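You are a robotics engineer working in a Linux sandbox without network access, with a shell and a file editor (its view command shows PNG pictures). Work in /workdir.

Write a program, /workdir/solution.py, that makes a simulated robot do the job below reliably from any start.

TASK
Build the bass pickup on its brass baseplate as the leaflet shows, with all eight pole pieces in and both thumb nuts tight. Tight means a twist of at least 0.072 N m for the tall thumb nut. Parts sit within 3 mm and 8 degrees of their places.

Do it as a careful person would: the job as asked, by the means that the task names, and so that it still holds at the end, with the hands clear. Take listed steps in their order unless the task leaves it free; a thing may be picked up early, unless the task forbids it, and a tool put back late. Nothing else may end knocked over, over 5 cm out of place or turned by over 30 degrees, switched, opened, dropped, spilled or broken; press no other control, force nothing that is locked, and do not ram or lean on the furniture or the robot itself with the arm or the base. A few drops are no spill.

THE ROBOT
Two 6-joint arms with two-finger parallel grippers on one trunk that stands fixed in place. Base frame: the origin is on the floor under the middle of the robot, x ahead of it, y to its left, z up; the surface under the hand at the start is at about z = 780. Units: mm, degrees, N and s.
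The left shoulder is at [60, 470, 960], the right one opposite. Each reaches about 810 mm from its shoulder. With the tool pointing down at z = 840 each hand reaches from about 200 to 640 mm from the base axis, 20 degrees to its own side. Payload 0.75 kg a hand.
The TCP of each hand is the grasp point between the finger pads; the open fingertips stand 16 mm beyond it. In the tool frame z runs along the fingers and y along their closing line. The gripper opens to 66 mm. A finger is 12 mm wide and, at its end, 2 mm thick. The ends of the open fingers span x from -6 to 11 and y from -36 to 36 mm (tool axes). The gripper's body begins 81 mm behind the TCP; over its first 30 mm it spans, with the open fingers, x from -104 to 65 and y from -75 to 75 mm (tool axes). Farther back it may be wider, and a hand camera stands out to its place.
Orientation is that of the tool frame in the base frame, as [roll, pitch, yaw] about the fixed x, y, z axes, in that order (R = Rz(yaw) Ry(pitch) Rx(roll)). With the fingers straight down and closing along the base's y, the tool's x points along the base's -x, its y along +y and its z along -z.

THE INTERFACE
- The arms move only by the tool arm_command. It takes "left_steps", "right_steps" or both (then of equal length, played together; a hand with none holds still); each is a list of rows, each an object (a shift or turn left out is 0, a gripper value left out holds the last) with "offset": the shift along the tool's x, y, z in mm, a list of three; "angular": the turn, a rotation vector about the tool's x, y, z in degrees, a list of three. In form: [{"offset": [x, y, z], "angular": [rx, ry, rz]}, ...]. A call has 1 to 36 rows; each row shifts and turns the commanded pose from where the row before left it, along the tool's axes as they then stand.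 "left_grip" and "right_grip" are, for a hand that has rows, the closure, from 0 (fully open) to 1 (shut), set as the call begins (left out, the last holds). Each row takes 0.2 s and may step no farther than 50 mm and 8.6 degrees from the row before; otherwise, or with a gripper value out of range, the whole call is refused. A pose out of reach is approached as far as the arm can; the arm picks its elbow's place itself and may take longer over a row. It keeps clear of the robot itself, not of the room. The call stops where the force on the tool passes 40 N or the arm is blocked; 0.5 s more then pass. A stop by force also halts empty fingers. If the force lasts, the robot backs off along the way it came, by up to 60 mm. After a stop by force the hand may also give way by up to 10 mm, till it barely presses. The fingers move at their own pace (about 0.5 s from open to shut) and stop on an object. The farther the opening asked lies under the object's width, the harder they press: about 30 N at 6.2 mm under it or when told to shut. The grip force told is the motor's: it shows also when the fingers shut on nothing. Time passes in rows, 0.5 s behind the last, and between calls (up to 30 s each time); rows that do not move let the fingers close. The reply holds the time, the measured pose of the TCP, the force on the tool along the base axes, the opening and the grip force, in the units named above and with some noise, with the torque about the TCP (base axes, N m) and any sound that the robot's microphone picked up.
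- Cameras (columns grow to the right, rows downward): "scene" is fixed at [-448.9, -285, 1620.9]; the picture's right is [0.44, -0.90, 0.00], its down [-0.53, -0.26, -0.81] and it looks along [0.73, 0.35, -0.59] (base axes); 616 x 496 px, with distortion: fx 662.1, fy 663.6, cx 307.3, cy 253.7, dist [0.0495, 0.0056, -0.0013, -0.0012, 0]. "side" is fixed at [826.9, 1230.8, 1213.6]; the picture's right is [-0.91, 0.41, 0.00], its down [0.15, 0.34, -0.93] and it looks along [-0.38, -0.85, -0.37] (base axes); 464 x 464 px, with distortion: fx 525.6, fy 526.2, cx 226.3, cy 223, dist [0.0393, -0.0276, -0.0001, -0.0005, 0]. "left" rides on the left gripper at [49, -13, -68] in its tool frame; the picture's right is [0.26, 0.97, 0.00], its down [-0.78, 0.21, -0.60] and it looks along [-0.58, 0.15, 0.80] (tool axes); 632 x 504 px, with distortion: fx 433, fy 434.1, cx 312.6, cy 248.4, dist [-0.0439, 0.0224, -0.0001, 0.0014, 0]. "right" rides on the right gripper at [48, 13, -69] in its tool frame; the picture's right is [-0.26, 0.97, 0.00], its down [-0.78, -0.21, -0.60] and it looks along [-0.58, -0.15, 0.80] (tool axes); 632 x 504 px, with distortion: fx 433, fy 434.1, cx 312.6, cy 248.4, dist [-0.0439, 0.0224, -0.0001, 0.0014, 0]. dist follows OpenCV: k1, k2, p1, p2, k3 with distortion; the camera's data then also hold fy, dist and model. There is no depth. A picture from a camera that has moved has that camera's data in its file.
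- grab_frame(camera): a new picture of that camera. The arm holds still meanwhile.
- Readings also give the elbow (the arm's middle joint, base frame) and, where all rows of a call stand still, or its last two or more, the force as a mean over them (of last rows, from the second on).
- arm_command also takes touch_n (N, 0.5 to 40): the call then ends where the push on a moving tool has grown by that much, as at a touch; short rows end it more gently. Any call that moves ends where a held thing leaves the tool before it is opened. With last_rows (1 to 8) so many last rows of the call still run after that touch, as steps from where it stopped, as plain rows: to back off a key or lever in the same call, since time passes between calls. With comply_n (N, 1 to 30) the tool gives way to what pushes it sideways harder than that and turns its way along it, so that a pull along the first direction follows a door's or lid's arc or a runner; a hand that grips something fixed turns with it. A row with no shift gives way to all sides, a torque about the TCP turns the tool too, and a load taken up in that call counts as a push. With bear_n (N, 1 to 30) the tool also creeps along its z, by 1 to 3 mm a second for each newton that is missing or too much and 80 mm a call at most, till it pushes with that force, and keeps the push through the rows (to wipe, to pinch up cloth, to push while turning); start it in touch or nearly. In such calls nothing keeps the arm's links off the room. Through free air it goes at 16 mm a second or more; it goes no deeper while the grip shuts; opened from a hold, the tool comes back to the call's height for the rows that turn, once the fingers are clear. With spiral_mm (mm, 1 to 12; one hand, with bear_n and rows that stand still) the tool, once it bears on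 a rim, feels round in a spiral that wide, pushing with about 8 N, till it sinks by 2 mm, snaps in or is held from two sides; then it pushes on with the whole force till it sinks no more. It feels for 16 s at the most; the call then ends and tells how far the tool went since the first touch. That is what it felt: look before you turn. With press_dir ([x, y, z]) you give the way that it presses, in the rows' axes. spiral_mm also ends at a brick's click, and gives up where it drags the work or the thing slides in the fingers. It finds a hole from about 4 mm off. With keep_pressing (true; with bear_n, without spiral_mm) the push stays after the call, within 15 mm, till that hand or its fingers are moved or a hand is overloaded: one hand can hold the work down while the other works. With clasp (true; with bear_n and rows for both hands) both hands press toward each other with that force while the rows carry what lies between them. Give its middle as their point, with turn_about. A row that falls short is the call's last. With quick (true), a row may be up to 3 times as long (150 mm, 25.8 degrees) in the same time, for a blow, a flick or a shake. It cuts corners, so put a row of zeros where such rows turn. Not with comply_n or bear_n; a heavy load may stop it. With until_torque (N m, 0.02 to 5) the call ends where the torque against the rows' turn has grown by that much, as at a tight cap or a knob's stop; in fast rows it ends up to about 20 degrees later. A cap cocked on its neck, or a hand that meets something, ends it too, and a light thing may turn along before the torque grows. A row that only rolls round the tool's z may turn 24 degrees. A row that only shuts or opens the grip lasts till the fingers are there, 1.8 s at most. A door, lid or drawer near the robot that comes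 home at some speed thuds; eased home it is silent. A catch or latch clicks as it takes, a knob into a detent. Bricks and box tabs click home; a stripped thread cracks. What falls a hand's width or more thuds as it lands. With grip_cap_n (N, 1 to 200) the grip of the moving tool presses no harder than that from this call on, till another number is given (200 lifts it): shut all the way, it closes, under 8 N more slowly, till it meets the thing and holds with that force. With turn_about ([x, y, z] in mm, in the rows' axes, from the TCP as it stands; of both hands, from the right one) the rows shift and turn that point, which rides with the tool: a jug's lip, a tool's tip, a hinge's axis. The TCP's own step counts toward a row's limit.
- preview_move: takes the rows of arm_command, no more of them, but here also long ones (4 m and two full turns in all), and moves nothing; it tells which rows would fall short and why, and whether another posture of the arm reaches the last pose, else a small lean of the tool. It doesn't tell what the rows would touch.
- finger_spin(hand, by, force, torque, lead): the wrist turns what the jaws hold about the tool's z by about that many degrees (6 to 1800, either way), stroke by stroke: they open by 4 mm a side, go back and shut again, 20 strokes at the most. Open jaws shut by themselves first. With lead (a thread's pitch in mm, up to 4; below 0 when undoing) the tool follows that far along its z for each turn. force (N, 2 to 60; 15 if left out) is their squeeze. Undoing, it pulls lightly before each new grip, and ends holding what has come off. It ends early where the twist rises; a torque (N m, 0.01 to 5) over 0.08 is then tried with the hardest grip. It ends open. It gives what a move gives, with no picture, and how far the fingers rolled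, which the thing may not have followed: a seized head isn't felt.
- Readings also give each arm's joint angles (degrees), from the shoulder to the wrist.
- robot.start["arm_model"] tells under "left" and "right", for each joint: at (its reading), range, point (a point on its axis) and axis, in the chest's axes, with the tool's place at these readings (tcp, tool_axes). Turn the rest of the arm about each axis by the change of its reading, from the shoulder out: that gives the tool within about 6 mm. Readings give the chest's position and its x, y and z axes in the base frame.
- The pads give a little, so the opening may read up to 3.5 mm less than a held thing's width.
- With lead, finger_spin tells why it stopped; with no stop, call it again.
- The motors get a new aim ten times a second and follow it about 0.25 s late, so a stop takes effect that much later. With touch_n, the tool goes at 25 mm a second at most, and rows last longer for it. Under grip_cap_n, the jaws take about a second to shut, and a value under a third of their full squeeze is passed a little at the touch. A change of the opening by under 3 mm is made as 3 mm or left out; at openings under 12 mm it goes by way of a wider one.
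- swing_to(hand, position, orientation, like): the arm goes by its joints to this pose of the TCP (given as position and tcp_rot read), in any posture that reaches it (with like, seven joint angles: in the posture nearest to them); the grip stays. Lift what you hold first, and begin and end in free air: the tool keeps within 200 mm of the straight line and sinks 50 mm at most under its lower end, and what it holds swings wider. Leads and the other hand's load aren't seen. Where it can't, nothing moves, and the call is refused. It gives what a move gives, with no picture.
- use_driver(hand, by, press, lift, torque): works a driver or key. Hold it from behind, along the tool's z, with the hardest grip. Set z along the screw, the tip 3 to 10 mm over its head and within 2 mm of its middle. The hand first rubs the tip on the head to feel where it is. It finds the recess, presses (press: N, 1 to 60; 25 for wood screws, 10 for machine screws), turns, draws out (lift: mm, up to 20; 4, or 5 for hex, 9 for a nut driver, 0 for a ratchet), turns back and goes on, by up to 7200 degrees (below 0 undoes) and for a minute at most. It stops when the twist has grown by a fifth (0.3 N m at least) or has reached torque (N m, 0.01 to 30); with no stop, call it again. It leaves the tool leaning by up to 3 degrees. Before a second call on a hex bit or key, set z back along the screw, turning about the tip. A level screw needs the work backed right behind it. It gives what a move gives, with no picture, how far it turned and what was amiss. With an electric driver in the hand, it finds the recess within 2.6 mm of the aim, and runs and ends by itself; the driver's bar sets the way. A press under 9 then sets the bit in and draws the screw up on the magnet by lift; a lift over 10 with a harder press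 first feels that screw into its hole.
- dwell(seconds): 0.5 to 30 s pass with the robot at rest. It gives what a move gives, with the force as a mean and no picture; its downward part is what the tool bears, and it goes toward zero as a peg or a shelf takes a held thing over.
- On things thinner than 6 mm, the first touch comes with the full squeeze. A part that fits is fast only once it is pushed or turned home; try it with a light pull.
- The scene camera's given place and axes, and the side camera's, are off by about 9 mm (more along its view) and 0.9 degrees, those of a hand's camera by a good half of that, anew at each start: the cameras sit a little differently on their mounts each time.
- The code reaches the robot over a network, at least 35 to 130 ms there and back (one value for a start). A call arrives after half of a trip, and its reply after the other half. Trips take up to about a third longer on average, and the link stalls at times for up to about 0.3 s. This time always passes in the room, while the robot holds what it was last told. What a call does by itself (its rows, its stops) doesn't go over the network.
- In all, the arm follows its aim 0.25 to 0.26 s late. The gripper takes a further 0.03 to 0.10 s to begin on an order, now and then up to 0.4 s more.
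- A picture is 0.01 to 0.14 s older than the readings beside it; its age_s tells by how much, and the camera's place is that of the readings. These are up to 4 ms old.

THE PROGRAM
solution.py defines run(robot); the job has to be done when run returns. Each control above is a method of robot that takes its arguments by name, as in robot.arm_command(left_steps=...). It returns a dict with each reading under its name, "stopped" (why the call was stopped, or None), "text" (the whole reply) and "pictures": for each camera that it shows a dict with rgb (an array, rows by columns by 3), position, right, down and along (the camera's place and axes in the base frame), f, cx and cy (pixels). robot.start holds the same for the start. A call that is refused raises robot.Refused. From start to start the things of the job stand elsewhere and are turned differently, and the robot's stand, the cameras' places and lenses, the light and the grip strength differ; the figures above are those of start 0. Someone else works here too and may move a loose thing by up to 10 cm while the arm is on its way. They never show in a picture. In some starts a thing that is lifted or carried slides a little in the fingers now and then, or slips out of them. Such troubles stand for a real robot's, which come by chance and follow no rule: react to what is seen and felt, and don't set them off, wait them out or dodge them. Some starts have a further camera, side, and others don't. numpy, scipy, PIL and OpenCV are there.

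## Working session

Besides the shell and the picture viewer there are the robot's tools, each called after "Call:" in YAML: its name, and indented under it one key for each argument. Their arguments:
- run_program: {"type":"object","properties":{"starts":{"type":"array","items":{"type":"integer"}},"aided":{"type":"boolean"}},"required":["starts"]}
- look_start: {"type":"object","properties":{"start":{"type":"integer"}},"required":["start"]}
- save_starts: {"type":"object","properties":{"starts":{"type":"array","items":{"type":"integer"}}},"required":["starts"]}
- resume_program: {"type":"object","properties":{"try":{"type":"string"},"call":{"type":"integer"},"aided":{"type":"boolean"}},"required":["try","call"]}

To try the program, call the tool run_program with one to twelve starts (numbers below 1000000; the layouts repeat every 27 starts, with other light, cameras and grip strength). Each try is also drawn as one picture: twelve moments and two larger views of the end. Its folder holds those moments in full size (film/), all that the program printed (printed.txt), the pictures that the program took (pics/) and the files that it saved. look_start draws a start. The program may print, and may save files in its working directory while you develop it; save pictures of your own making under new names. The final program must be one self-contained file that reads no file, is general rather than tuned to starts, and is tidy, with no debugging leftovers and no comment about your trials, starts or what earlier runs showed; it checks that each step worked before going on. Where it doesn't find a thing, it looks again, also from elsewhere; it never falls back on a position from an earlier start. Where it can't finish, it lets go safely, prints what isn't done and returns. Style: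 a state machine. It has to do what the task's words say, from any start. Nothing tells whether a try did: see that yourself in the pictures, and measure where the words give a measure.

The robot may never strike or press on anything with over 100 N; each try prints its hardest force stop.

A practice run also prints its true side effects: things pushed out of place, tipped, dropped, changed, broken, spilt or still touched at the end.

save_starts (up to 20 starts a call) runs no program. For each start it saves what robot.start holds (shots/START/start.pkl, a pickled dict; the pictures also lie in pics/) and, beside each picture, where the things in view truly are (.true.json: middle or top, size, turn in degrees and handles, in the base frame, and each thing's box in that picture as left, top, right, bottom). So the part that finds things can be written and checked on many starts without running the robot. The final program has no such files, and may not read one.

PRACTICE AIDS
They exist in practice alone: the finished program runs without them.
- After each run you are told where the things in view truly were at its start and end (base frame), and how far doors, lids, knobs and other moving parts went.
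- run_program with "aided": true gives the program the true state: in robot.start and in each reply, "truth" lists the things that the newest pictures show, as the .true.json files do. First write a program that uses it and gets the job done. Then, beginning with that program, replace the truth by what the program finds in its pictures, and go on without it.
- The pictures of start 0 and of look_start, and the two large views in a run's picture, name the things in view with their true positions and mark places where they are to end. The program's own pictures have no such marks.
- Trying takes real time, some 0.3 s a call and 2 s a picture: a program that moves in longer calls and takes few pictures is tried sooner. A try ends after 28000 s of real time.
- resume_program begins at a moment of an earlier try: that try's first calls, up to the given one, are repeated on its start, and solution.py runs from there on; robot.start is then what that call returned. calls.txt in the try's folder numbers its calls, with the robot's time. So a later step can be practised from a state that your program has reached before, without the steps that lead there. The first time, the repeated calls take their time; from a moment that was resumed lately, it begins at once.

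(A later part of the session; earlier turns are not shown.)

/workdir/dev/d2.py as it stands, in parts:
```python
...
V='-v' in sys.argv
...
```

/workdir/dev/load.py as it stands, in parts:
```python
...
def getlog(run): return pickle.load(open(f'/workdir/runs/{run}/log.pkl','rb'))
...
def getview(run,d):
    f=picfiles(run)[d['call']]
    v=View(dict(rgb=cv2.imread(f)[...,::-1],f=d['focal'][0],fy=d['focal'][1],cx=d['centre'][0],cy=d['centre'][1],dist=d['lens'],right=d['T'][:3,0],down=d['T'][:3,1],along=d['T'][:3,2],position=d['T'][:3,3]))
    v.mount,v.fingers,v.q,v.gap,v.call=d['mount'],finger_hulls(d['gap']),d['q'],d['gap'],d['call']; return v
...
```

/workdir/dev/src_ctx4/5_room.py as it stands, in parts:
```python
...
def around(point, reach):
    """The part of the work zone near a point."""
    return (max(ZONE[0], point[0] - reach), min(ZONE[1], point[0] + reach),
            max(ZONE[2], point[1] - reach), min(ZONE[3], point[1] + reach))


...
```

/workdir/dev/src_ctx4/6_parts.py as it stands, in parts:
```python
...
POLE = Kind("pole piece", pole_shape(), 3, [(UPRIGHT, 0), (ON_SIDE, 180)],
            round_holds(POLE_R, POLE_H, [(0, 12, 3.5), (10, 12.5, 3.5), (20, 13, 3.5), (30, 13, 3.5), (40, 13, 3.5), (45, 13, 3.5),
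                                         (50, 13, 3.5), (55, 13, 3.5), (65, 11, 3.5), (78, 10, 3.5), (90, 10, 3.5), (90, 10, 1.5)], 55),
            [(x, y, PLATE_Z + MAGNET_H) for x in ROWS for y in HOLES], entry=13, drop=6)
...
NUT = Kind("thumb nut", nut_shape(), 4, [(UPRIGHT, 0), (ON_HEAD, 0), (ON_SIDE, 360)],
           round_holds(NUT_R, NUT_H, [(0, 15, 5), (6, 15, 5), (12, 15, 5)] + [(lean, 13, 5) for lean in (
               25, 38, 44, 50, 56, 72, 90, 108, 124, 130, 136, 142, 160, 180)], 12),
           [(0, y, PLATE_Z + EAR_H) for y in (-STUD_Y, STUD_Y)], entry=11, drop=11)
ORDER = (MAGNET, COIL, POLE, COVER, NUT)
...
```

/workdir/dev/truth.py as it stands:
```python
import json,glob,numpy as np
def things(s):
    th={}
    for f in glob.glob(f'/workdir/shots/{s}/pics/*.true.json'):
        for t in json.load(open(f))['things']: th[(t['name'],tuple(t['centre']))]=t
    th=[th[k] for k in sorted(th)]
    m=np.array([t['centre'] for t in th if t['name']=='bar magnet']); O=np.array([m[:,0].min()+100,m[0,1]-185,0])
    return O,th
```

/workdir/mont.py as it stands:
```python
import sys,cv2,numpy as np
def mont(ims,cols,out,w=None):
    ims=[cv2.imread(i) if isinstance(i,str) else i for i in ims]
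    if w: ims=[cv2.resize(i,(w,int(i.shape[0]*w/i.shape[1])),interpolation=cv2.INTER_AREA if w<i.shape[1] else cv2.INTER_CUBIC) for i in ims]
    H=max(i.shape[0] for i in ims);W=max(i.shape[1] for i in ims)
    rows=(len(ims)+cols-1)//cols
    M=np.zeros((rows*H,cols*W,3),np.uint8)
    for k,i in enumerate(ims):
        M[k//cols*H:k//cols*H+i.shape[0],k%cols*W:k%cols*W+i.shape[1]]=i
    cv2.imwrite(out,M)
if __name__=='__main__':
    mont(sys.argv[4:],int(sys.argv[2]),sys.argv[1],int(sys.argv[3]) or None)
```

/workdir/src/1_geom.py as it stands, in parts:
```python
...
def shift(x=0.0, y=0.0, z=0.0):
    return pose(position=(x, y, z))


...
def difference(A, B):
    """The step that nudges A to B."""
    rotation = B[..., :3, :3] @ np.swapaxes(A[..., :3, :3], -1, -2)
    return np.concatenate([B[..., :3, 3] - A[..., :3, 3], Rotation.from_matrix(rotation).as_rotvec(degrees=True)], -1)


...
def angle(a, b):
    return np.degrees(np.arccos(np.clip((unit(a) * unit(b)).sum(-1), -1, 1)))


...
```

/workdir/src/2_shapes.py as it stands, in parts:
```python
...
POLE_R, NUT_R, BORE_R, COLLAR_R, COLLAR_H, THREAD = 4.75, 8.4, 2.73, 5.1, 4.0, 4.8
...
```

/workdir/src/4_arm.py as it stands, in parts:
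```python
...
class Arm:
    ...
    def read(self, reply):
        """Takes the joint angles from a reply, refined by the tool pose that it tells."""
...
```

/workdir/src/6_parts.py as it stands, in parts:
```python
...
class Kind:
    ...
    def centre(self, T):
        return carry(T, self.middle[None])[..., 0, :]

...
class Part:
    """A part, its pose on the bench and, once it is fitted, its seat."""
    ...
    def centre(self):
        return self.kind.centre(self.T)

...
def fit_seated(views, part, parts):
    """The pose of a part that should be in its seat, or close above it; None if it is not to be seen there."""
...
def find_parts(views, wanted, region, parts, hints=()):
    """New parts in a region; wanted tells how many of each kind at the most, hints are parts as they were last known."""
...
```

```bash
cd /workdir; cat dev/d2.py; cat > dev/d5.py <<'E'
exec(open('dev/load.py').read())
KIND={k.name:k for k in ORDER}
def note(w,*a):
    if w=='seated': print('   seated best %.2f/%d first %.2f/%d'%(a[1].share,a[1].seen,a[2].share,a[2].seen), difference(a[0].T,a[1].T).round(1),end='')
for run in sys.argv[1:]:
    L=getlog(run); V={e[1]:e[2] for e in L if e[0]=='view'}; TR={e[1]:e[2] for e in L if e[0]=='truth'}; O,_=things(int(run.split('start')[1])); seated=[]
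    for e in L:
        if e[0]!='seen': continue
        k=KIND[e[2]]; v=getview(run,V[e[1]]); p=Part(k,e[3]); t0=time.time()
        tr=min([np.array(t['centre'])-O for t in TR[e[1]] if t['name'].split()[-1]==k.name.split()[-1]] or [np.zeros(3)],key=lambda c:np.linalg.norm(c-p.centre))
        if abs(p.centre[0])<12 and abs(p.centre[1])<65:
            if k is NUT: p.T=shift(z=THREAD)@p.T
            print(e[1],k.name,'truth',(tr-p.centre).round(),end=''); p.seat=0; fit_seated([v],p,seated)
            if k is POLE:
                for dy in (-19,19):
                    q=Part(k,shift(y=dy)@p.T)
                    if abs(q.T[1,3])<30 and all(np.linalg.norm(s.centre-q.centre)>3 for s in seated): print('\n      absent',end=''); fit_seated([v],q,seated+[p])
            if k is not NUT: p.T=e[4]; seated.append(p)
            print()
        elif k.round:
            f=find_parts([v],{k:1},around(p.centre,15),seated,[p])
            print(e[1],k.name,'truth',(tr-p.centre).round(),*( [(f[0].centre-p.centre).round(1),'ang %.0f'%angle(f[0].T[:3,2],p.T[:3,2]),'%.2f/%d'%(f[0].fit.share,f[0].fit.seen)] if f else ['NONE']),'%.1fs'%(time.time()-t0))
E
export OPENBLAS_NUM_THREADS=1; timeout 500 python dev/d5.py 013_start5 013_start12 013_start11 2>&1 | tail -90
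```

```text
exec(open('dev/load.py').read())
NAMES={'magnet':'bar magnet','coil':'pickup coil','pole piece':'pole piece','cover':'pickup cover','thumb nut':'tall thumb nut'}
V='-v' in sys.argv
for run in [a for a in sys.argv[1:] if a[0]!='-']:
    s=int(run.split('start')[1]); O,th=things(s if s<40 else s%27)
    C=[]
    def note(w,*a):
        if w=='candidate': C.append(a)
        elif V: print(w,*a)
    views=[getview(run,d) for d in [e for e in getlog(run) if e[0]=='survey'][0][2]]
    t=time.process_time(); P=find_parts(views,{k:len(k.seats) for k in ORDER},ZONE,[]); print('==',run,len(views),'views',len(P),'parts, cpu %.1f'%(time.process_time()-t))
    def near(name,c):
        t=min([t for t in th if t['name']==NAMES[name]],key=lambda t:np.linalg.norm(t['centre']-O-c)); return t,c-(t['centre']-O)
    for k in ORDER:
        ds=[near(k.name,p.centre)[1] for p in P if p.kind is k]
        good=[];bad=[]
        for name,c,ax,seen,share,g,steel in C:
            free=True; tag='%.2f/%d'%(share,seen)+('g%.2f/%d'%(g,steel) if k.round else '')
            if name!=k.name: continue
            t,d=near(name,c); took=any(np.allclose(p.centre,c) for p in P); tilt=angle(ax,Z)
            terr=abs(tilt-t['tilt']) if k in (NUT,COVER) else min(abs(tilt-t['tilt']),abs(180-tilt-t['tilt']))
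            ok=np.linalg.norm(d)<2.5 and terr<6
            if took and ok: good.append(tag)
            elif took: print('   WRONG',name,c,d,'tilt %.0f vs %d'%(tilt,t['tilt']),tag)
            elif not ok: bad.append(tag+('*' if np.linalg.norm(d)<20 else ''))
            if V: print('      ',name,c,d,'tilt %.0f/%d'%(tilt,t['tilt']),tag,took)
        print('  ',k.name,'max %.1f'%np.abs(ds).max(),'MISSING' if len(good)<len(k.seats) else '',*good,'| rivals',*bad[:4])
63 magnet truth [-0.  0. -0.]   seated best 0.83/127 first 0.83/127 [-0.5 -0.3  0.2 -0.2 -0.1 -0. ]
94 magnet truth [-2.  1. -0.]   seated best 0.97/73 first 0.97/73 [-1.1  0.5 -0.2 -0.  -0.  -0.3]
129 coil truth [-0.  0. -0.]   seated best 0.92/169 first 0.92/169 [-0.4 -0.5  0.6 -0.3 -0.2 -0.1]
167 coil truth [-0.  0. -0.]   seated best 0.95/185 first 0.95/185 [ 0.1 -0.9  0.1 -0.7 -0.3 -0.1]
169 pole piece truth [-0.  0. -0.] [ 0.2  0.1 -0. ] ang 0 0.76/76 0.2s
200 pole piece truth [-0.  0.  0.]   seated best 0.69/48 first 0.69/48 [ 0.1  0.3 -0.1 -0.3  0.1 -0. ]
      absent   seated best 0.24/46 first 0.24/46 [-0.2  0.2 -1.4 -0.2 -0.2  0. ]
202 pole piece truth [-0.  0. -0.] [ 0.1 -0.1 -0. ] ang 0 0.77/75 0.2s
239 pole piece truth [0. 0. 0.]   seated best 0.73/48 first 0.73/48 [ 0.3  0.3  0.5 -0.3  0.2  0. ]
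      absent   seated best 0.19/48 first 0.19/48 [-0.2 -0.  -0.6  0.1 -0.1 -0. ]
242 pole piece truth [-0.  0. -0.] [ 0.1  0.1 -0. ] ang 0 0.65/75 0.2s
279 pole piece truth [ 0. -0.  0.]   seated best 0.73/52 first 0.54/50 [ 0.1  0.3  2.9 -0.3  0.4  0. ]
      absent   seated best 0.60/48 first 0.60/48 [-0.5  0.6 -0.5 -0.3 -0.5 -0. ]
318 cover truth [2. 1. 0.]   seated best 0.79/188 first 0.79/188 [ 1.7  1.1  0.7  0.  -0.1 -0. ]
321 thumb nut truth [ 3.  1. -1.] [ 3.2  1.6 -0.6] ang 1 0.84/97 0.3s
350 thumb nut truth [ 1. -1.  0.] [ 1.3  1.6 -0. ] ang 0 0.69/102 0.3s
352 thumb nut truth [-0. -3. -0.] [-0.3 -4.   0. ] ang 0 0.88/82 0.2s
398 thumb nut truth [-1.  5.  0.]   seated best 0.32/76 first 0.32/76 [-0.1 -0.   0.2  0.2  0.  -0. ]
73 magnet truth [-0.  0. -0.]   seated best 0.76/136 first 0.70/137 [-1.4  1.4  5.1  5.  -1.6  1. ]
99 magnet truth [-0.  0. -0.]   seated best 0.96/92 first 0.96/92 [-0.1 -0.1  0.2 -0.3 -0.   0.2]
139 coil truth [-0. -1. -0.]   seated best 0.94/181 first 0.94/181 [-0.  -0.9  0.7 -0.4 -0.5 -0.2]
174 coil truth [-0. -1. -0.]   seated best 0.94/139 first 0.91/116 [-0.5 -1.4 -0.2 -2.   0.6 -0.1]
177 pole piece truth [0. 0. 0.] [-0.   0.1 -0. ] ang 0 0.61/76 0.2s
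202 pole piece truth [0. 0. 0.] [-0.4 -0.6 -0. ] ang 1 0.60/70 0.2s
204 pole piece truth [0. 1. 0.] [-0.8  0.2  0. ] ang 1 0.81/75 0.2s
253 pole piece truth [-0. -0.  0.]   seated best 0.69/48 first 0.69/48 [-0.2  0.2  0.2 -0.  -0.1  0. ]
      absent   seated best 0.21/48 first 0.21/48 [-0.3  0.2 -0.8 -0.1 -0.2  0. ]
297 cover truth [1. 0. 0.]   seated best 0.89/235 first 0.89/235 [ 1.3  0.4  0.7 -0.  -0.2 -0.3]
300 thumb nut truth [ 0. -0. -1.] [-0.7 -0.3 -0. ] ang 0 0.93/84 0.3s
321 thumb nut truth [0. 1. 0.] [0.2 0.8 0. ] ang 0 0.74/82 0.2s
323 thumb nut truth [-0.  0.  0.] NONE 0.2s
376 thumb nut truth [18. -5. -8.]   seated best 0.23/84 first 0.23/84 [-0.   0.1  0.6 -0.3 -0.  -0. ]
380 thumb nut truth [-2. -3. -1.] [-1.8 -2.9 -0.6] ang 3 0.62/125 0.2s
401 thumb nut truth [ 0.  0. -1.] [-0.3 -0.1 -0.6] ang 2 0.74/126 0.3s
404 thumb nut truth [ 0. -0. -1.] [-0.3 -0.1 -0.5] ang 1 0.84/97 0.3s
431 thumb nut truth [4. 4. 0.] [ 3.3  6.6 -0. ] ang 0 0.73/73 1.8s
435 thumb nut truth [3. 0. 0.] [ 3.3 -0.7  0. ] ang 0 0.83/82 0.2s
482 thumb nut truth [-98.  72. -11.]   seated best 0.19/79 first 0.19/79 [-0.   0.3 -1.   0.2 -0.   0. ]
58 magnet truth [ 0.  0. -0.]   seated best 0.93/112 first 0.93/112 [ 0.4  0.1 -0.3 -0.2 -0.1 -0.3]
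97 magnet truth [-0.  0. -0.]   seated best 0.96/105 first 0.97/91 [-0.5 -0.2  3.9 -1.9 -7.3  0.1]
130 coil truth [-0.  1. -0.]   seated best 0.91/179 first 0.91/179 [ 0.   0.1  0.2 -0.8 -0.2 -0.2]
161 coil truth [-0. -1. -0.]   seated best 0.94/186 first 0.94/186 [ 0.1 -1.1  0.2 -0.7 -0.4 -0.2]
164 pole piece truth [-0. -0. -0.] [ 0.2 -0.1 -0. ] ang 0 0.80/75 0.2s
190 pole piece truth [0. 0. 0.]   seated best 0.72/50 first 0.72/50 [ 0.2  0.3  0.6 -0.1  0.   0. ]
      absent   seated best 0.78/9 first 0.46/13 [ 0.   0.1 12.6  0.1 -0.  -0. ]
192 pole piece truth [ 0.  0. -0.] [ 0.2 -0.1 -0. ] ang 0 0.80/76 0.2s
249 pole piece truth [ 0. -0.  0.]   seated best 0.68/50 first 0.68/50 [ 0.   0.   0.9  0.1 -0.2  0. ]
      absent   seated best 0.50/12 first 0.50/12 [ 0.1  0.1  0.  -0.   0.  -0. ]
252 pole piece truth [-0.  0. -0.] [-0.   0.5 -0. ] ang 0 0.75/75 0.2s
286 pole piece truth [ 0. -0.  0.]   seated best 0.65/52 first 0.56/50 [-0.2 -0.2  2.5  0.2 -0.  -0. ]
      absent   seated best 1.00/6 first 0.00/0 [-0.1 -0.3 13.  -0.1  0.1 -0. ]
312 cover truth [1. 0. 0.]   seated best 0.83/211 first 0.83/211 [ 0.8  0.2  0.3  0.1 -0.2 -0.2]
314 thumb nut truth [-0. -0. -1.] [0. 0. 0.] ang 1 0.85/99 0.3s
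342 thumb nut truth [1. 1. 0.] [ 23.5 -19.   -2.5] ang 90 0.52/86 0.3s
344 thumb nut truth [-2.  2. -0.] [-2.1  2.4 -0.1] ang 0 0.85/84 0.2s
380 thumb nut truth [2. 2. 0.]   seated best 0.92/84 first 0.92/84 [ 0.2  0.2  0.2 -0.3  0.3  0. ]
384 thumb nut truth [-0. -2. -1.] [-0.3 -1.2 -0.6] ang 0 0.78/129 0.3s
405 thumb nut truth [ 0.  0. -1.] [-0.6  0.1 -0. ] ang 0 0.74/129 0.3s
407 thumb nut truth [ 1. -0. -1.] [ 0.9 -0.2 -0. ] ang 0 0.75/97 0.3s
431 thumb nut truth [ 0. -1.  0.] [ 0.5 -0.4  0.2] ang 0 0.93/97 0.3s
433 thumb nut truth [-1. -1. -0.] [-0.2 -0.6  0. ] ang 0 0.93/82 0.2s
476 thumb nut truth [ 21.  -5. -10.]   seated best 0.26/78 first 0.26/78 [ 0.3  0.1  0.  -0.  -0.1  0. ]
```

```bash
cd /workdir; ls; wc -l src/*.py dev/*.py; cat build.sh
```

```text
__pycache__
build.sh
dev
mont.py
pics
resume.py
runs
shots
solution.py
src
start0
tab.py
v
    89 src/1_geom.py
   245 src/2_shapes.py
   224 src/3_vision.py
   328 src/4_arm.py
   146 src/5_room.py
   346 src/6_parts.py
   192 src/7_plan.py
   425 src/8_job.py
    11 dev/a1.py
    20 dev/a10.py
    51 dev/a11.py
    18 dev/a12.py
     9 dev/a13.py
    16 dev/a14.py
    11 dev/a2.py
    40 dev/a3.py
     8 dev/a4.py
    43 dev/a5.py
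     7 dev/a6.py
    29 dev/a7.py
    13 dev/a8.py
    13 dev/a9.py
     9 dev/d1.py
    27 dev/d2.py
    12 dev/d3.py
    21 dev/d4.py
    22 dev/d5.py
    88 dev/dbg.py
    67 dev/e1.py
    22 dev/f1.py
    28 dev/f2.py
    19 dev/f3.py
     9 dev/g1.py
    36 dev/g2.py
     8 dev/g3.py
    24 dev/g4.py
     9 dev/h1.py
    12 dev/h2.py
    29 dev/k0.py
    25 dev/load.py
    17 dev/m1.py
    27 dev/n1.py
    39 dev/p1.py
    24 dev/p2.py
    18 dev/s1.py
     6 dev/s2.py
    11 dev/t1.py
     8 dev/truth.py
   127 dev/v0.py
    17 dev/x1.py
    13 dev/x2.py
     5 dev/x3.py
    14 dev/x4.py
    27 dev/x5.py
    29 dev/x6.py
  3133 total
#!/bin/bash
# build.sh final | build.sh dev/experiment.py
cd /workdir
if [ "$1" = final ]; then cat src/*.py | grep -v '#dev$' > solution.py; else cat src/*.py dev/dbg.py "$@" > solution.py; fi
python -m py_compile solution.py && wc -l solution.py
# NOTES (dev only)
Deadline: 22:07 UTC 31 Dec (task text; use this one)
```

```bash
cd /workdir; cat src/0*.py src/1*.py src/2*.py
```

```text
"""Builds the bass pickup: two magnets, two coils, eight pole pieces, the cover, two thumb nuts.

All planning is done in the bench frame: the base frame shifted sideways so that its z axis
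goes through the middle of the baseplate. Each arm is calibrated against the work board with
its hand camera, the parts are found by fitting their outlines to the pictures, and a state
machine fetches and fits them one by one, checking each step. Units: mm, degrees, N and s.
"""
import copy
import itertools

import cv2
import numpy as np
from scipy.optimize import nnls
from scipy.spatial import ConvexHull
from scipy.spatial.transform import Rotation


class Setback(Exception):
    """A step did not work; the state machine decides how to go on."""


# ---------------------------------------------------------------- geometry

X, Y, Z = np.eye(3)


def turn(axis, degrees):
    """Rotation matrices about a unit axis."""
    a = np.radians(np.asarray(degrees, float))[..., None, None]
    k = np.cross(np.eye(3), axis)
    return np.eye(3) + np.sin(a) * k + (1 - np.cos(a)) * (k @ k)


def pose(rotation=np.eye(3), position=(0, 0, 0)):
    """Homogeneous 4 x 4 poses."""
    rotation, position = np.asarray(rotation, float), np.asarray(position, float)
    T = np.zeros(np.broadcast_shapes(rotation.shape[:-2], position.shape[:-1]) + (4, 4))
    T[..., :3, :3], T[..., :3, 3], T[..., 3, 3] = rotation, position, 1
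    return T


def shift(x=0.0, y=0.0, z=0.0):
    return pose(position=(x, y, z))


def inverse(T):
    return np.linalg.inv(T)


def carry(T, points):
    """Points (n x 3) taken through one pose or through many."""
    return points @ np.swapaxes(T[..., :3, :3], -1, -2) + T[..., None, :3, 3]


def nudge(T, step):
    """T shifted by step[:3] and turned about its own origin by step[3:], in the outer axes."""
    return pose(Rotation.from_rotvec(step[3:], degrees=True).as_matrix() @ T[..., :3, :3], T[..., :3, 3] + step[:3])


def difference(A, B):
    """The step that nudges A to B."""
    rotation = B[..., :3, :3] @ np.swapaxes(A[..., :3, :3], -1, -2)
    return np.concatenate([B[..., :3, 3] - A[..., :3, 3], Rotation.from_matrix(rotation).as_rotvec(degrees=True)], -1)


def unit(v):
    return v / (np.linalg.norm(v, axis=-1, keepdims=True) + 1e-12)


def angle(a, b):
    return np.degrees(np.arccos(np.clip((unit(a) * unit(b)).sum(-1), -1, 1)))


def aligning(a, b):
    """The shortest rotation that takes direction a to direction b."""
    return turn(unit(np.cross(a, b)), angle(a, b))


def planar(T):
    """The share of a small motion that lies in the plane of the bench."""
    return nudge(np.eye(4), difference(np.eye(4), T @ shift(z=800)) * [1, 1, 0, 0, 0, 1])


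def spread(T, shifts, turns):
    """Information matrix of a pose from its standard deviations along and about the axes of T."""
    axes = np.kron(np.eye(2), T[:3, :3])
    sigma = np.concatenate([np.broadcast_to(shifts, 3), np.broadcast_to(turns, 3)])
    return axes @ np.diag(1.0 / sigma ** 2) @ axes.T


# ---------------------------------------------------------------- shapes

TABLE_Z, BOARD_Z, PLATE_Z, PIN_TOP_Z = 780.0, 792.0, 795.0, 809.0
BOARD = (-130.0, 90.0, -270.0, 270.0)
FRAME = (-31.95, 31.95, -81.55, 81.55)
BLOCK = (-108.0, -27.0, -262.0, -120.0)
ROWS = (-11.5, 11.5)
HOLES = (-28.5, -9.5, 9.5, 28.5)
PIN_Y, STUD_Y = 39.5, 64.0
MAGNET_H, COIL_H, POLE_H, COVER_H, EAR_H, NUT_H = 7.0, 13.0, 20.0, 23.5, 3.5, 22.0
POLE_R, NUT_R, BORE_R, COLLAR_R, COLLAR_H, THREAD = 4.75, 8.4, 2.73, 5.1, 4.0, 4.8

# Tones: how the colour changes from the inside of an edge to its outside.
ANY, DARKER, LIGHTER = (0, 0, 0), (-0.4, -0.4, -0.2), (0.4, 0.4, 0.2)
OFF_WOOD, ONTO_WOOD, OFF_BLUE = (-1, 0, 0), (1, 0, 0), (0.7, 0, -0.3)


def rounded(x0, x1, y0, y1, r=0.0):
    """Corners of a rectangle with rounded corners, anticlockwise."""
    if not r:
        return np.array([(x1, y1), (x0, y1), (x0, y0), (x1, y0)], float)
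    arcs = np.radians(90 * np.arange(4)[:, None] + np.linspace(0, 90, 6 if r > 4 else 3))
    return (rounded(x0 + r, x1 - r, y0 + r, y1 - r)[:, None] + r * np.stack([np.cos(arcs), np.sin(arcs)], -1)).reshape(-1, 2)


def circle(r, x=0.0, y=0.0, n=24):
    """Corners of a polygon whose sides touch the circle."""
    a = 2 * np.pi * np.arange(n) / n
    return np.array([x, y]) + r / np.cos(np.pi / n) * np.c_[np.cos(a), np.sin(a)]


def inside(region, points, grown=0.0):
    """Which points lie over a rectangle (x0, x1, y0, y1)."""
    return ((points[..., :2] > np.array(region[0:4:2]) - grown) & (points[..., :2] < np.array(region[1:4:2]) + grown)).all(-1)


def at_height(outline, z):
    return np.c_[outline, np.full(len(outline), float(z))]


class Hull:
    """A convex solid."""

    def __init__(self, corners, grown=0.0):
        self.corners = np.asarray(corners, float)
        self.planes = np.unique(ConvexHull(self.corners).equations.round(4), axis=0) - [0, 0, 0, grown]
        self.low, self.high = self.corners.min(0) - grown, self.corners.max(0) + grown

    def distance(self, points):
        return (points @ self.planes[:, :3].T + self.planes[:, 3]).max(-1)

    def hides(self, eye, points, margin):
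        """Which points the solid, grown by margin, hides from the eye."""
        start = eye[..., None, :] @ self.planes[:, :3].T + self.planes[:, 3] - margin
        rate = (points - eye[..., None, :]) @ self.planes[:, :3].T
        crossing = -start / np.where(np.abs(rate) < 1e-9, 1e-9, rate)
        enter = np.where(rate <= -1e-9, crossing, 0).max(-1, initial=0)
        leave = np.where(rate > -1e-9, crossing, 1).min(-1, initial=1)
        return enter < leave


class Shape:
    """A thing as the cameras see it: convex solids and a table of sample points on its edges.

    A sample lies between two faces. It shows when either face is turned to the eye or, for a
    contour, when just one is. Samples that are not 'exact' are never used to measure a pose.
    Bright steel also has patches (point, normal, area), which mirror either the room or the bench.
    """

    def __init__(self, pitch):
        self.pitch, self.hulls, self.table, self.patches = pitch, [], np.zeros((0, 18)), np.zeros((0, 7))

    def edge(self, a, b, face, side, tone=ANY, contour=False, exact=True):
        a, b = np.array(a, float), np.array(b, float)
        length = np.linalg.norm(b - a)
        n = max(1, round(length / self.pitch))
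        points = a + np.outer((np.arange(n) + 0.5) / n, b - a)
        rest = np.r_[unit(b - a), face, side, tone, length / n, contour, exact]
        self.table = np.vstack([self.table, np.c_[points, np.tile(rest, (n, 1))]])

    def rim(self, outline, z, up, **style):
        """The edge round a level face, which looks up (1) or down (-1)."""
        corners = at_height(outline, z)
        for a, b in zip(corners, np.roll(corners, -1, 0)):
            self.edge(a, b, up * Z, unit(np.cross(b - a, Z)), **style)

    def hole(self, r, x, y, z, up, tone=DARKER, exact=True):
        corners = at_height(circle(r, x, y, 16 if r > 3 else 8), z)
        for a, b in zip(corners, np.roll(corners, -1, 0)):
            self.edge(a, b, up * Z, up * Z + 1e-3 * unit(np.cross(Z, b - a)), tone, exact=exact)

    def solid(self, outline, z0, z1):
        self.hulls.append(Hull(np.vstack([at_height(outline, z0), at_height(outline, z1)])))

    def walls(self, outline, z0, z1, exact=True):
        """The upright contours of a prism."""
        corners = at_height(outline, 0)
        normals = unit(np.cross(np.roll(corners, -1, 0) - corners, Z))
        for corner, before, after in zip(corners, np.roll(normals, 1, 0), normals):
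            self.edge(corner + z0 * Z, corner + z1 * Z, before, after, contour=True, exact=exact)

    def prism(self, outline, z0, z1, exact=True):
        self.solid(outline, z0, z1)
        self.rim(outline, z1, 1, exact=exact)
        self.rim(outline, z0, -1, exact=exact)
        self.walls(outline, z0, z1, exact)

    def steel(self, rings):
        """Patches on a turned part. Each ring is (r0, z0, r1, z1), listed from bottom to top."""
        for r0, z0, r1, z1 in rings:
            area = np.pi * (r0 + r1) * np.hypot(r1 - r0, z1 - z0)
            k = np.arange(round(area / self.pitch ** 2 / 2))
            part, out = ((k + 0.5) / len(k))[:, None], turn(Z, 137.5 * k) @ X
            points = out * np.sqrt(r0 ** 2 + part * (r1 ** 2 - r0 ** 2)) + Z * (z0 + part * (z1 - z0))
            self.patches = np.vstack([self.patches, np.c_[points, unit(out * (z1 - z0) - Z * (r1 - r0)), np.full(len(k), area / len(k))]])

    def showing(self, rows, eye):
        """Which of these rows of the table an eye (or each of many) in the shape's frame sees."""
        sight = eye[..., None, :] - rows[:, :3]
        first, second = (sight * rows[:, 6:9]).sum(-1) > 0, (sight * rows[:, 9:12]).sum(-1) > 0
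        shown = np.where(rows[:, 16] > 0, first != second, first | second)
        for hull in self.hulls:
            shown &= ~hull.hides(eye, rows[:, :3], -0.25)
        return shown

    @property
    def corners(self):
        return np.vstack([hull.corners for hull in self.hulls])


def bench_shape():
    s = Shape(3.0)
    s.solid(rounded(*FRAME), BOARD_Z, PLATE_Z)
    s.rim(rounded(*FRAME), 796, 1, tone=OFF_WOOD)
    s.solid(rounded(*BLOCK), BOARD_Z, 799)
    s.rim(rounded(*BLOCK), 799, 1, tone=OFF_WOOD)
    for x in (-90, -45):
        for y in (-140, -174, -208, -242):
            s.hole(5.1, x, y, 799, 1, OFF_WOOD)
            s.hole(5.1, x, y, BOARD_Z, 1, exact=False)
    for y in (165, 205):
        s.solid(rounded(-115, -40, y - 4, y + 4), BOARD_Z, 798)
        s.rim(rounded(-115, -40, y - 4, y + 4), 798, 1, tone=OFF_WOOD)
        s.rim(rounded(-115, -40, y - 4, y + 4), BOARD_Z, -1, exact=False)
    s.rim(rounded(*FRAME), BOARD_Z, -1, exact=False)
    s.rim(rounded(*BLOCK), BOARD_Z, -1, exact=False)
    s.rim(rounded(-27.3, 27.3, -75.4, 75.4), 795.5, 1, exact=False)
    for x in (-19.2, -3.9, 3.9, 19.2):
        s.prism(rounded(x - 0.75, x + 0.75, -30, 30), PLATE_Z, PLATE_Z + 2, exact=False)
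    for sign in (-1, 1):
        s.prism(circle(2.5, 0, sign * STUD_Y, 8), PLATE_Z, PIN_TOP_Z, exact=False)
        for x in ROWS:
            s.prism(circle(1.5, x, sign * PIN_Y, 6), PLATE_Z, PIN_TOP_Z, exact=False)
    s.pitch = 4.0
    s.solid(rounded(*BOARD), TABLE_Z, BOARD_Z)
    s.rim(rounded(*BOARD), BOARD_Z, 1, tone=OFF_BLUE, contour=True)
    s.rim(rounded(*BOARD), TABLE_Z + 1, -1, tone=OFF_BLUE, contour=True)
    s.rim(rounded(*BOARD), BOARD_Z, 1, exact=False)
    return s


def magnet_shape():
    s = Shape(2.0)
    s.prism(rounded(-37, 37, -6, 6), 0, MAGNET_H)
    return s


def coil_shape():
    s = Shape(2.5)
    flange = rounded(-46, 46, -11, 11, 9)
    s.solid(rounded(-44, 44, -9.5, 9.5, 8), 0, COIL_H)
    for face, inner, up in ((COIL_H, COIL_H - 1.5, 1), (0, 1.5, -1)):
        s.solid(flange, face, inner)
        s.rim(flange, face, up)
        s.rim(flange, inner, -up, exact=False)
        for x in HOLES:
            s.hole(5.05, x, 0, face, up)
        for x in (-PIN_Y, PIN_Y):
            s.hole(1.8, x, 0, face, up)
    return s


def pole_shape():
    s = Shape(1.5)
    s.prism(circle(POLE_R), 0.7, POLE_H - 0.7)
    s.solid(circle(POLE_R - 0.7, n=12), 0, POLE_H)
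    s.rim(circle(POLE_R - 0.7, n=16), POLE_H, 1)
    s.rim(circle(POLE_R - 0.7, n=16), 0, -1)
    s.steel([(0, 0, POLE_R - 0.5, 0), (POLE_R, 0.5, POLE_R, POLE_H - 0.5), (POLE_R - 0.5, POLE_H, 0, POLE_H)])
    return s


def cover_shape():
    s = Shape(3.0)
    s.prism(rounded(-49.7, 49.7, -26, 26, 3), 0, COVER_H)
    s.prism(rounded(-73, 73, -9, 9, 4), 0, EAR_H)
    for x in HOLES:
        for y in ROWS:
            s.hole(5.4, x, y, COVER_H, 1, ANY)
    for x in (-STUD_Y, STUD_Y):
        s.hole(2.7, x, 0, EAR_H, 1, ANY)
    return s


def nut_shape():
    s, flutes = Shape(1.5), circle(NUT_R + 0.5)
    s.solid(circle(NUT_R), COLLAR_H, NUT_H)
    s.rim(circle(NUT_R + 0.1), NUT_H, 1)
    s.rim(flutes, COLLAR_H + 0.5, -1)
    s.walls(flutes, COLLAR_H + 0.5, NUT_H - 0.5)
    s.prism(circle(COLLAR_R), 0, COLLAR_H)
    s.hole(BORE_R, 0, 0, NUT_H, 1, ANY)
    s.hole(BORE_R, 0, 0, 0, -1, ANY)
    s.steel([(BORE_R, 0, COLLAR_R, 0), (COLLAR_R, 0, COLLAR_R, COLLAR_H), (COLLAR_R, COLLAR_H, NUT_R, COLLAR_H),
             (NUT_R, COLLAR_H, NUT_R, NUT_H), (NUT_R, NUT_H, BORE_R, NUT_H)])
    return s


BENCH = bench_shape()

# A finger, for one on the tool's +y side with the jaws shut: the four corners of its tip and of
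# its root (near and far from the camera, inner and outer), and the block that carries it.
PINCH, TIP_WIDTH, FULL_GAP = np.array([3.6, 0.0, 16.0]), 10.4, 66.0
FINGER = np.array([(8.77, 0, 16), (8.77, 0.4, 16), (-1.6, 0, 16), (-1.6, 0.4, 16),
                   (21.1, 5.4, -44), (21.1, 25.6, -44), (-22.1, 5.4, -44), (-22.1, 22, -44)])
KNUCKLE = np.array([(x, y, z) for x in (-27, 27) for y in (0, 24) for z in (-40, -80)], float)


def finger_hulls(gap):
    return [Hull((corners + [0, gap / 2, 0]) * [1, side, 1]) for corners in (FINGER, KNUCKLE) for side in (-1, 1)]


def finger_shape(gap):
    """The edges of both fingers that stand against the background in the hand camera."""
    s = Shape(1.0)
    for side in (-1, 1):
        c = (FINGER + [0, gap / 2, 0]) * [1, side, 1]
        for a, b, out in ((c[0], c[2], Z), (c[1], (c[1] + c[5]) / 2, X + side * Y), (c[2], (c[2] + c[6]) / 2, -X - side * Y)):
            s.edge(a + unit(b - a), b - unit(b - a), X - Z, X - Z + 1e-3 * out, LIGHTER)
    return s


OPEN_FINGERS = finger_hulls(FULL_GAP)
cat: 'src/0*.py': No such file or directory
```

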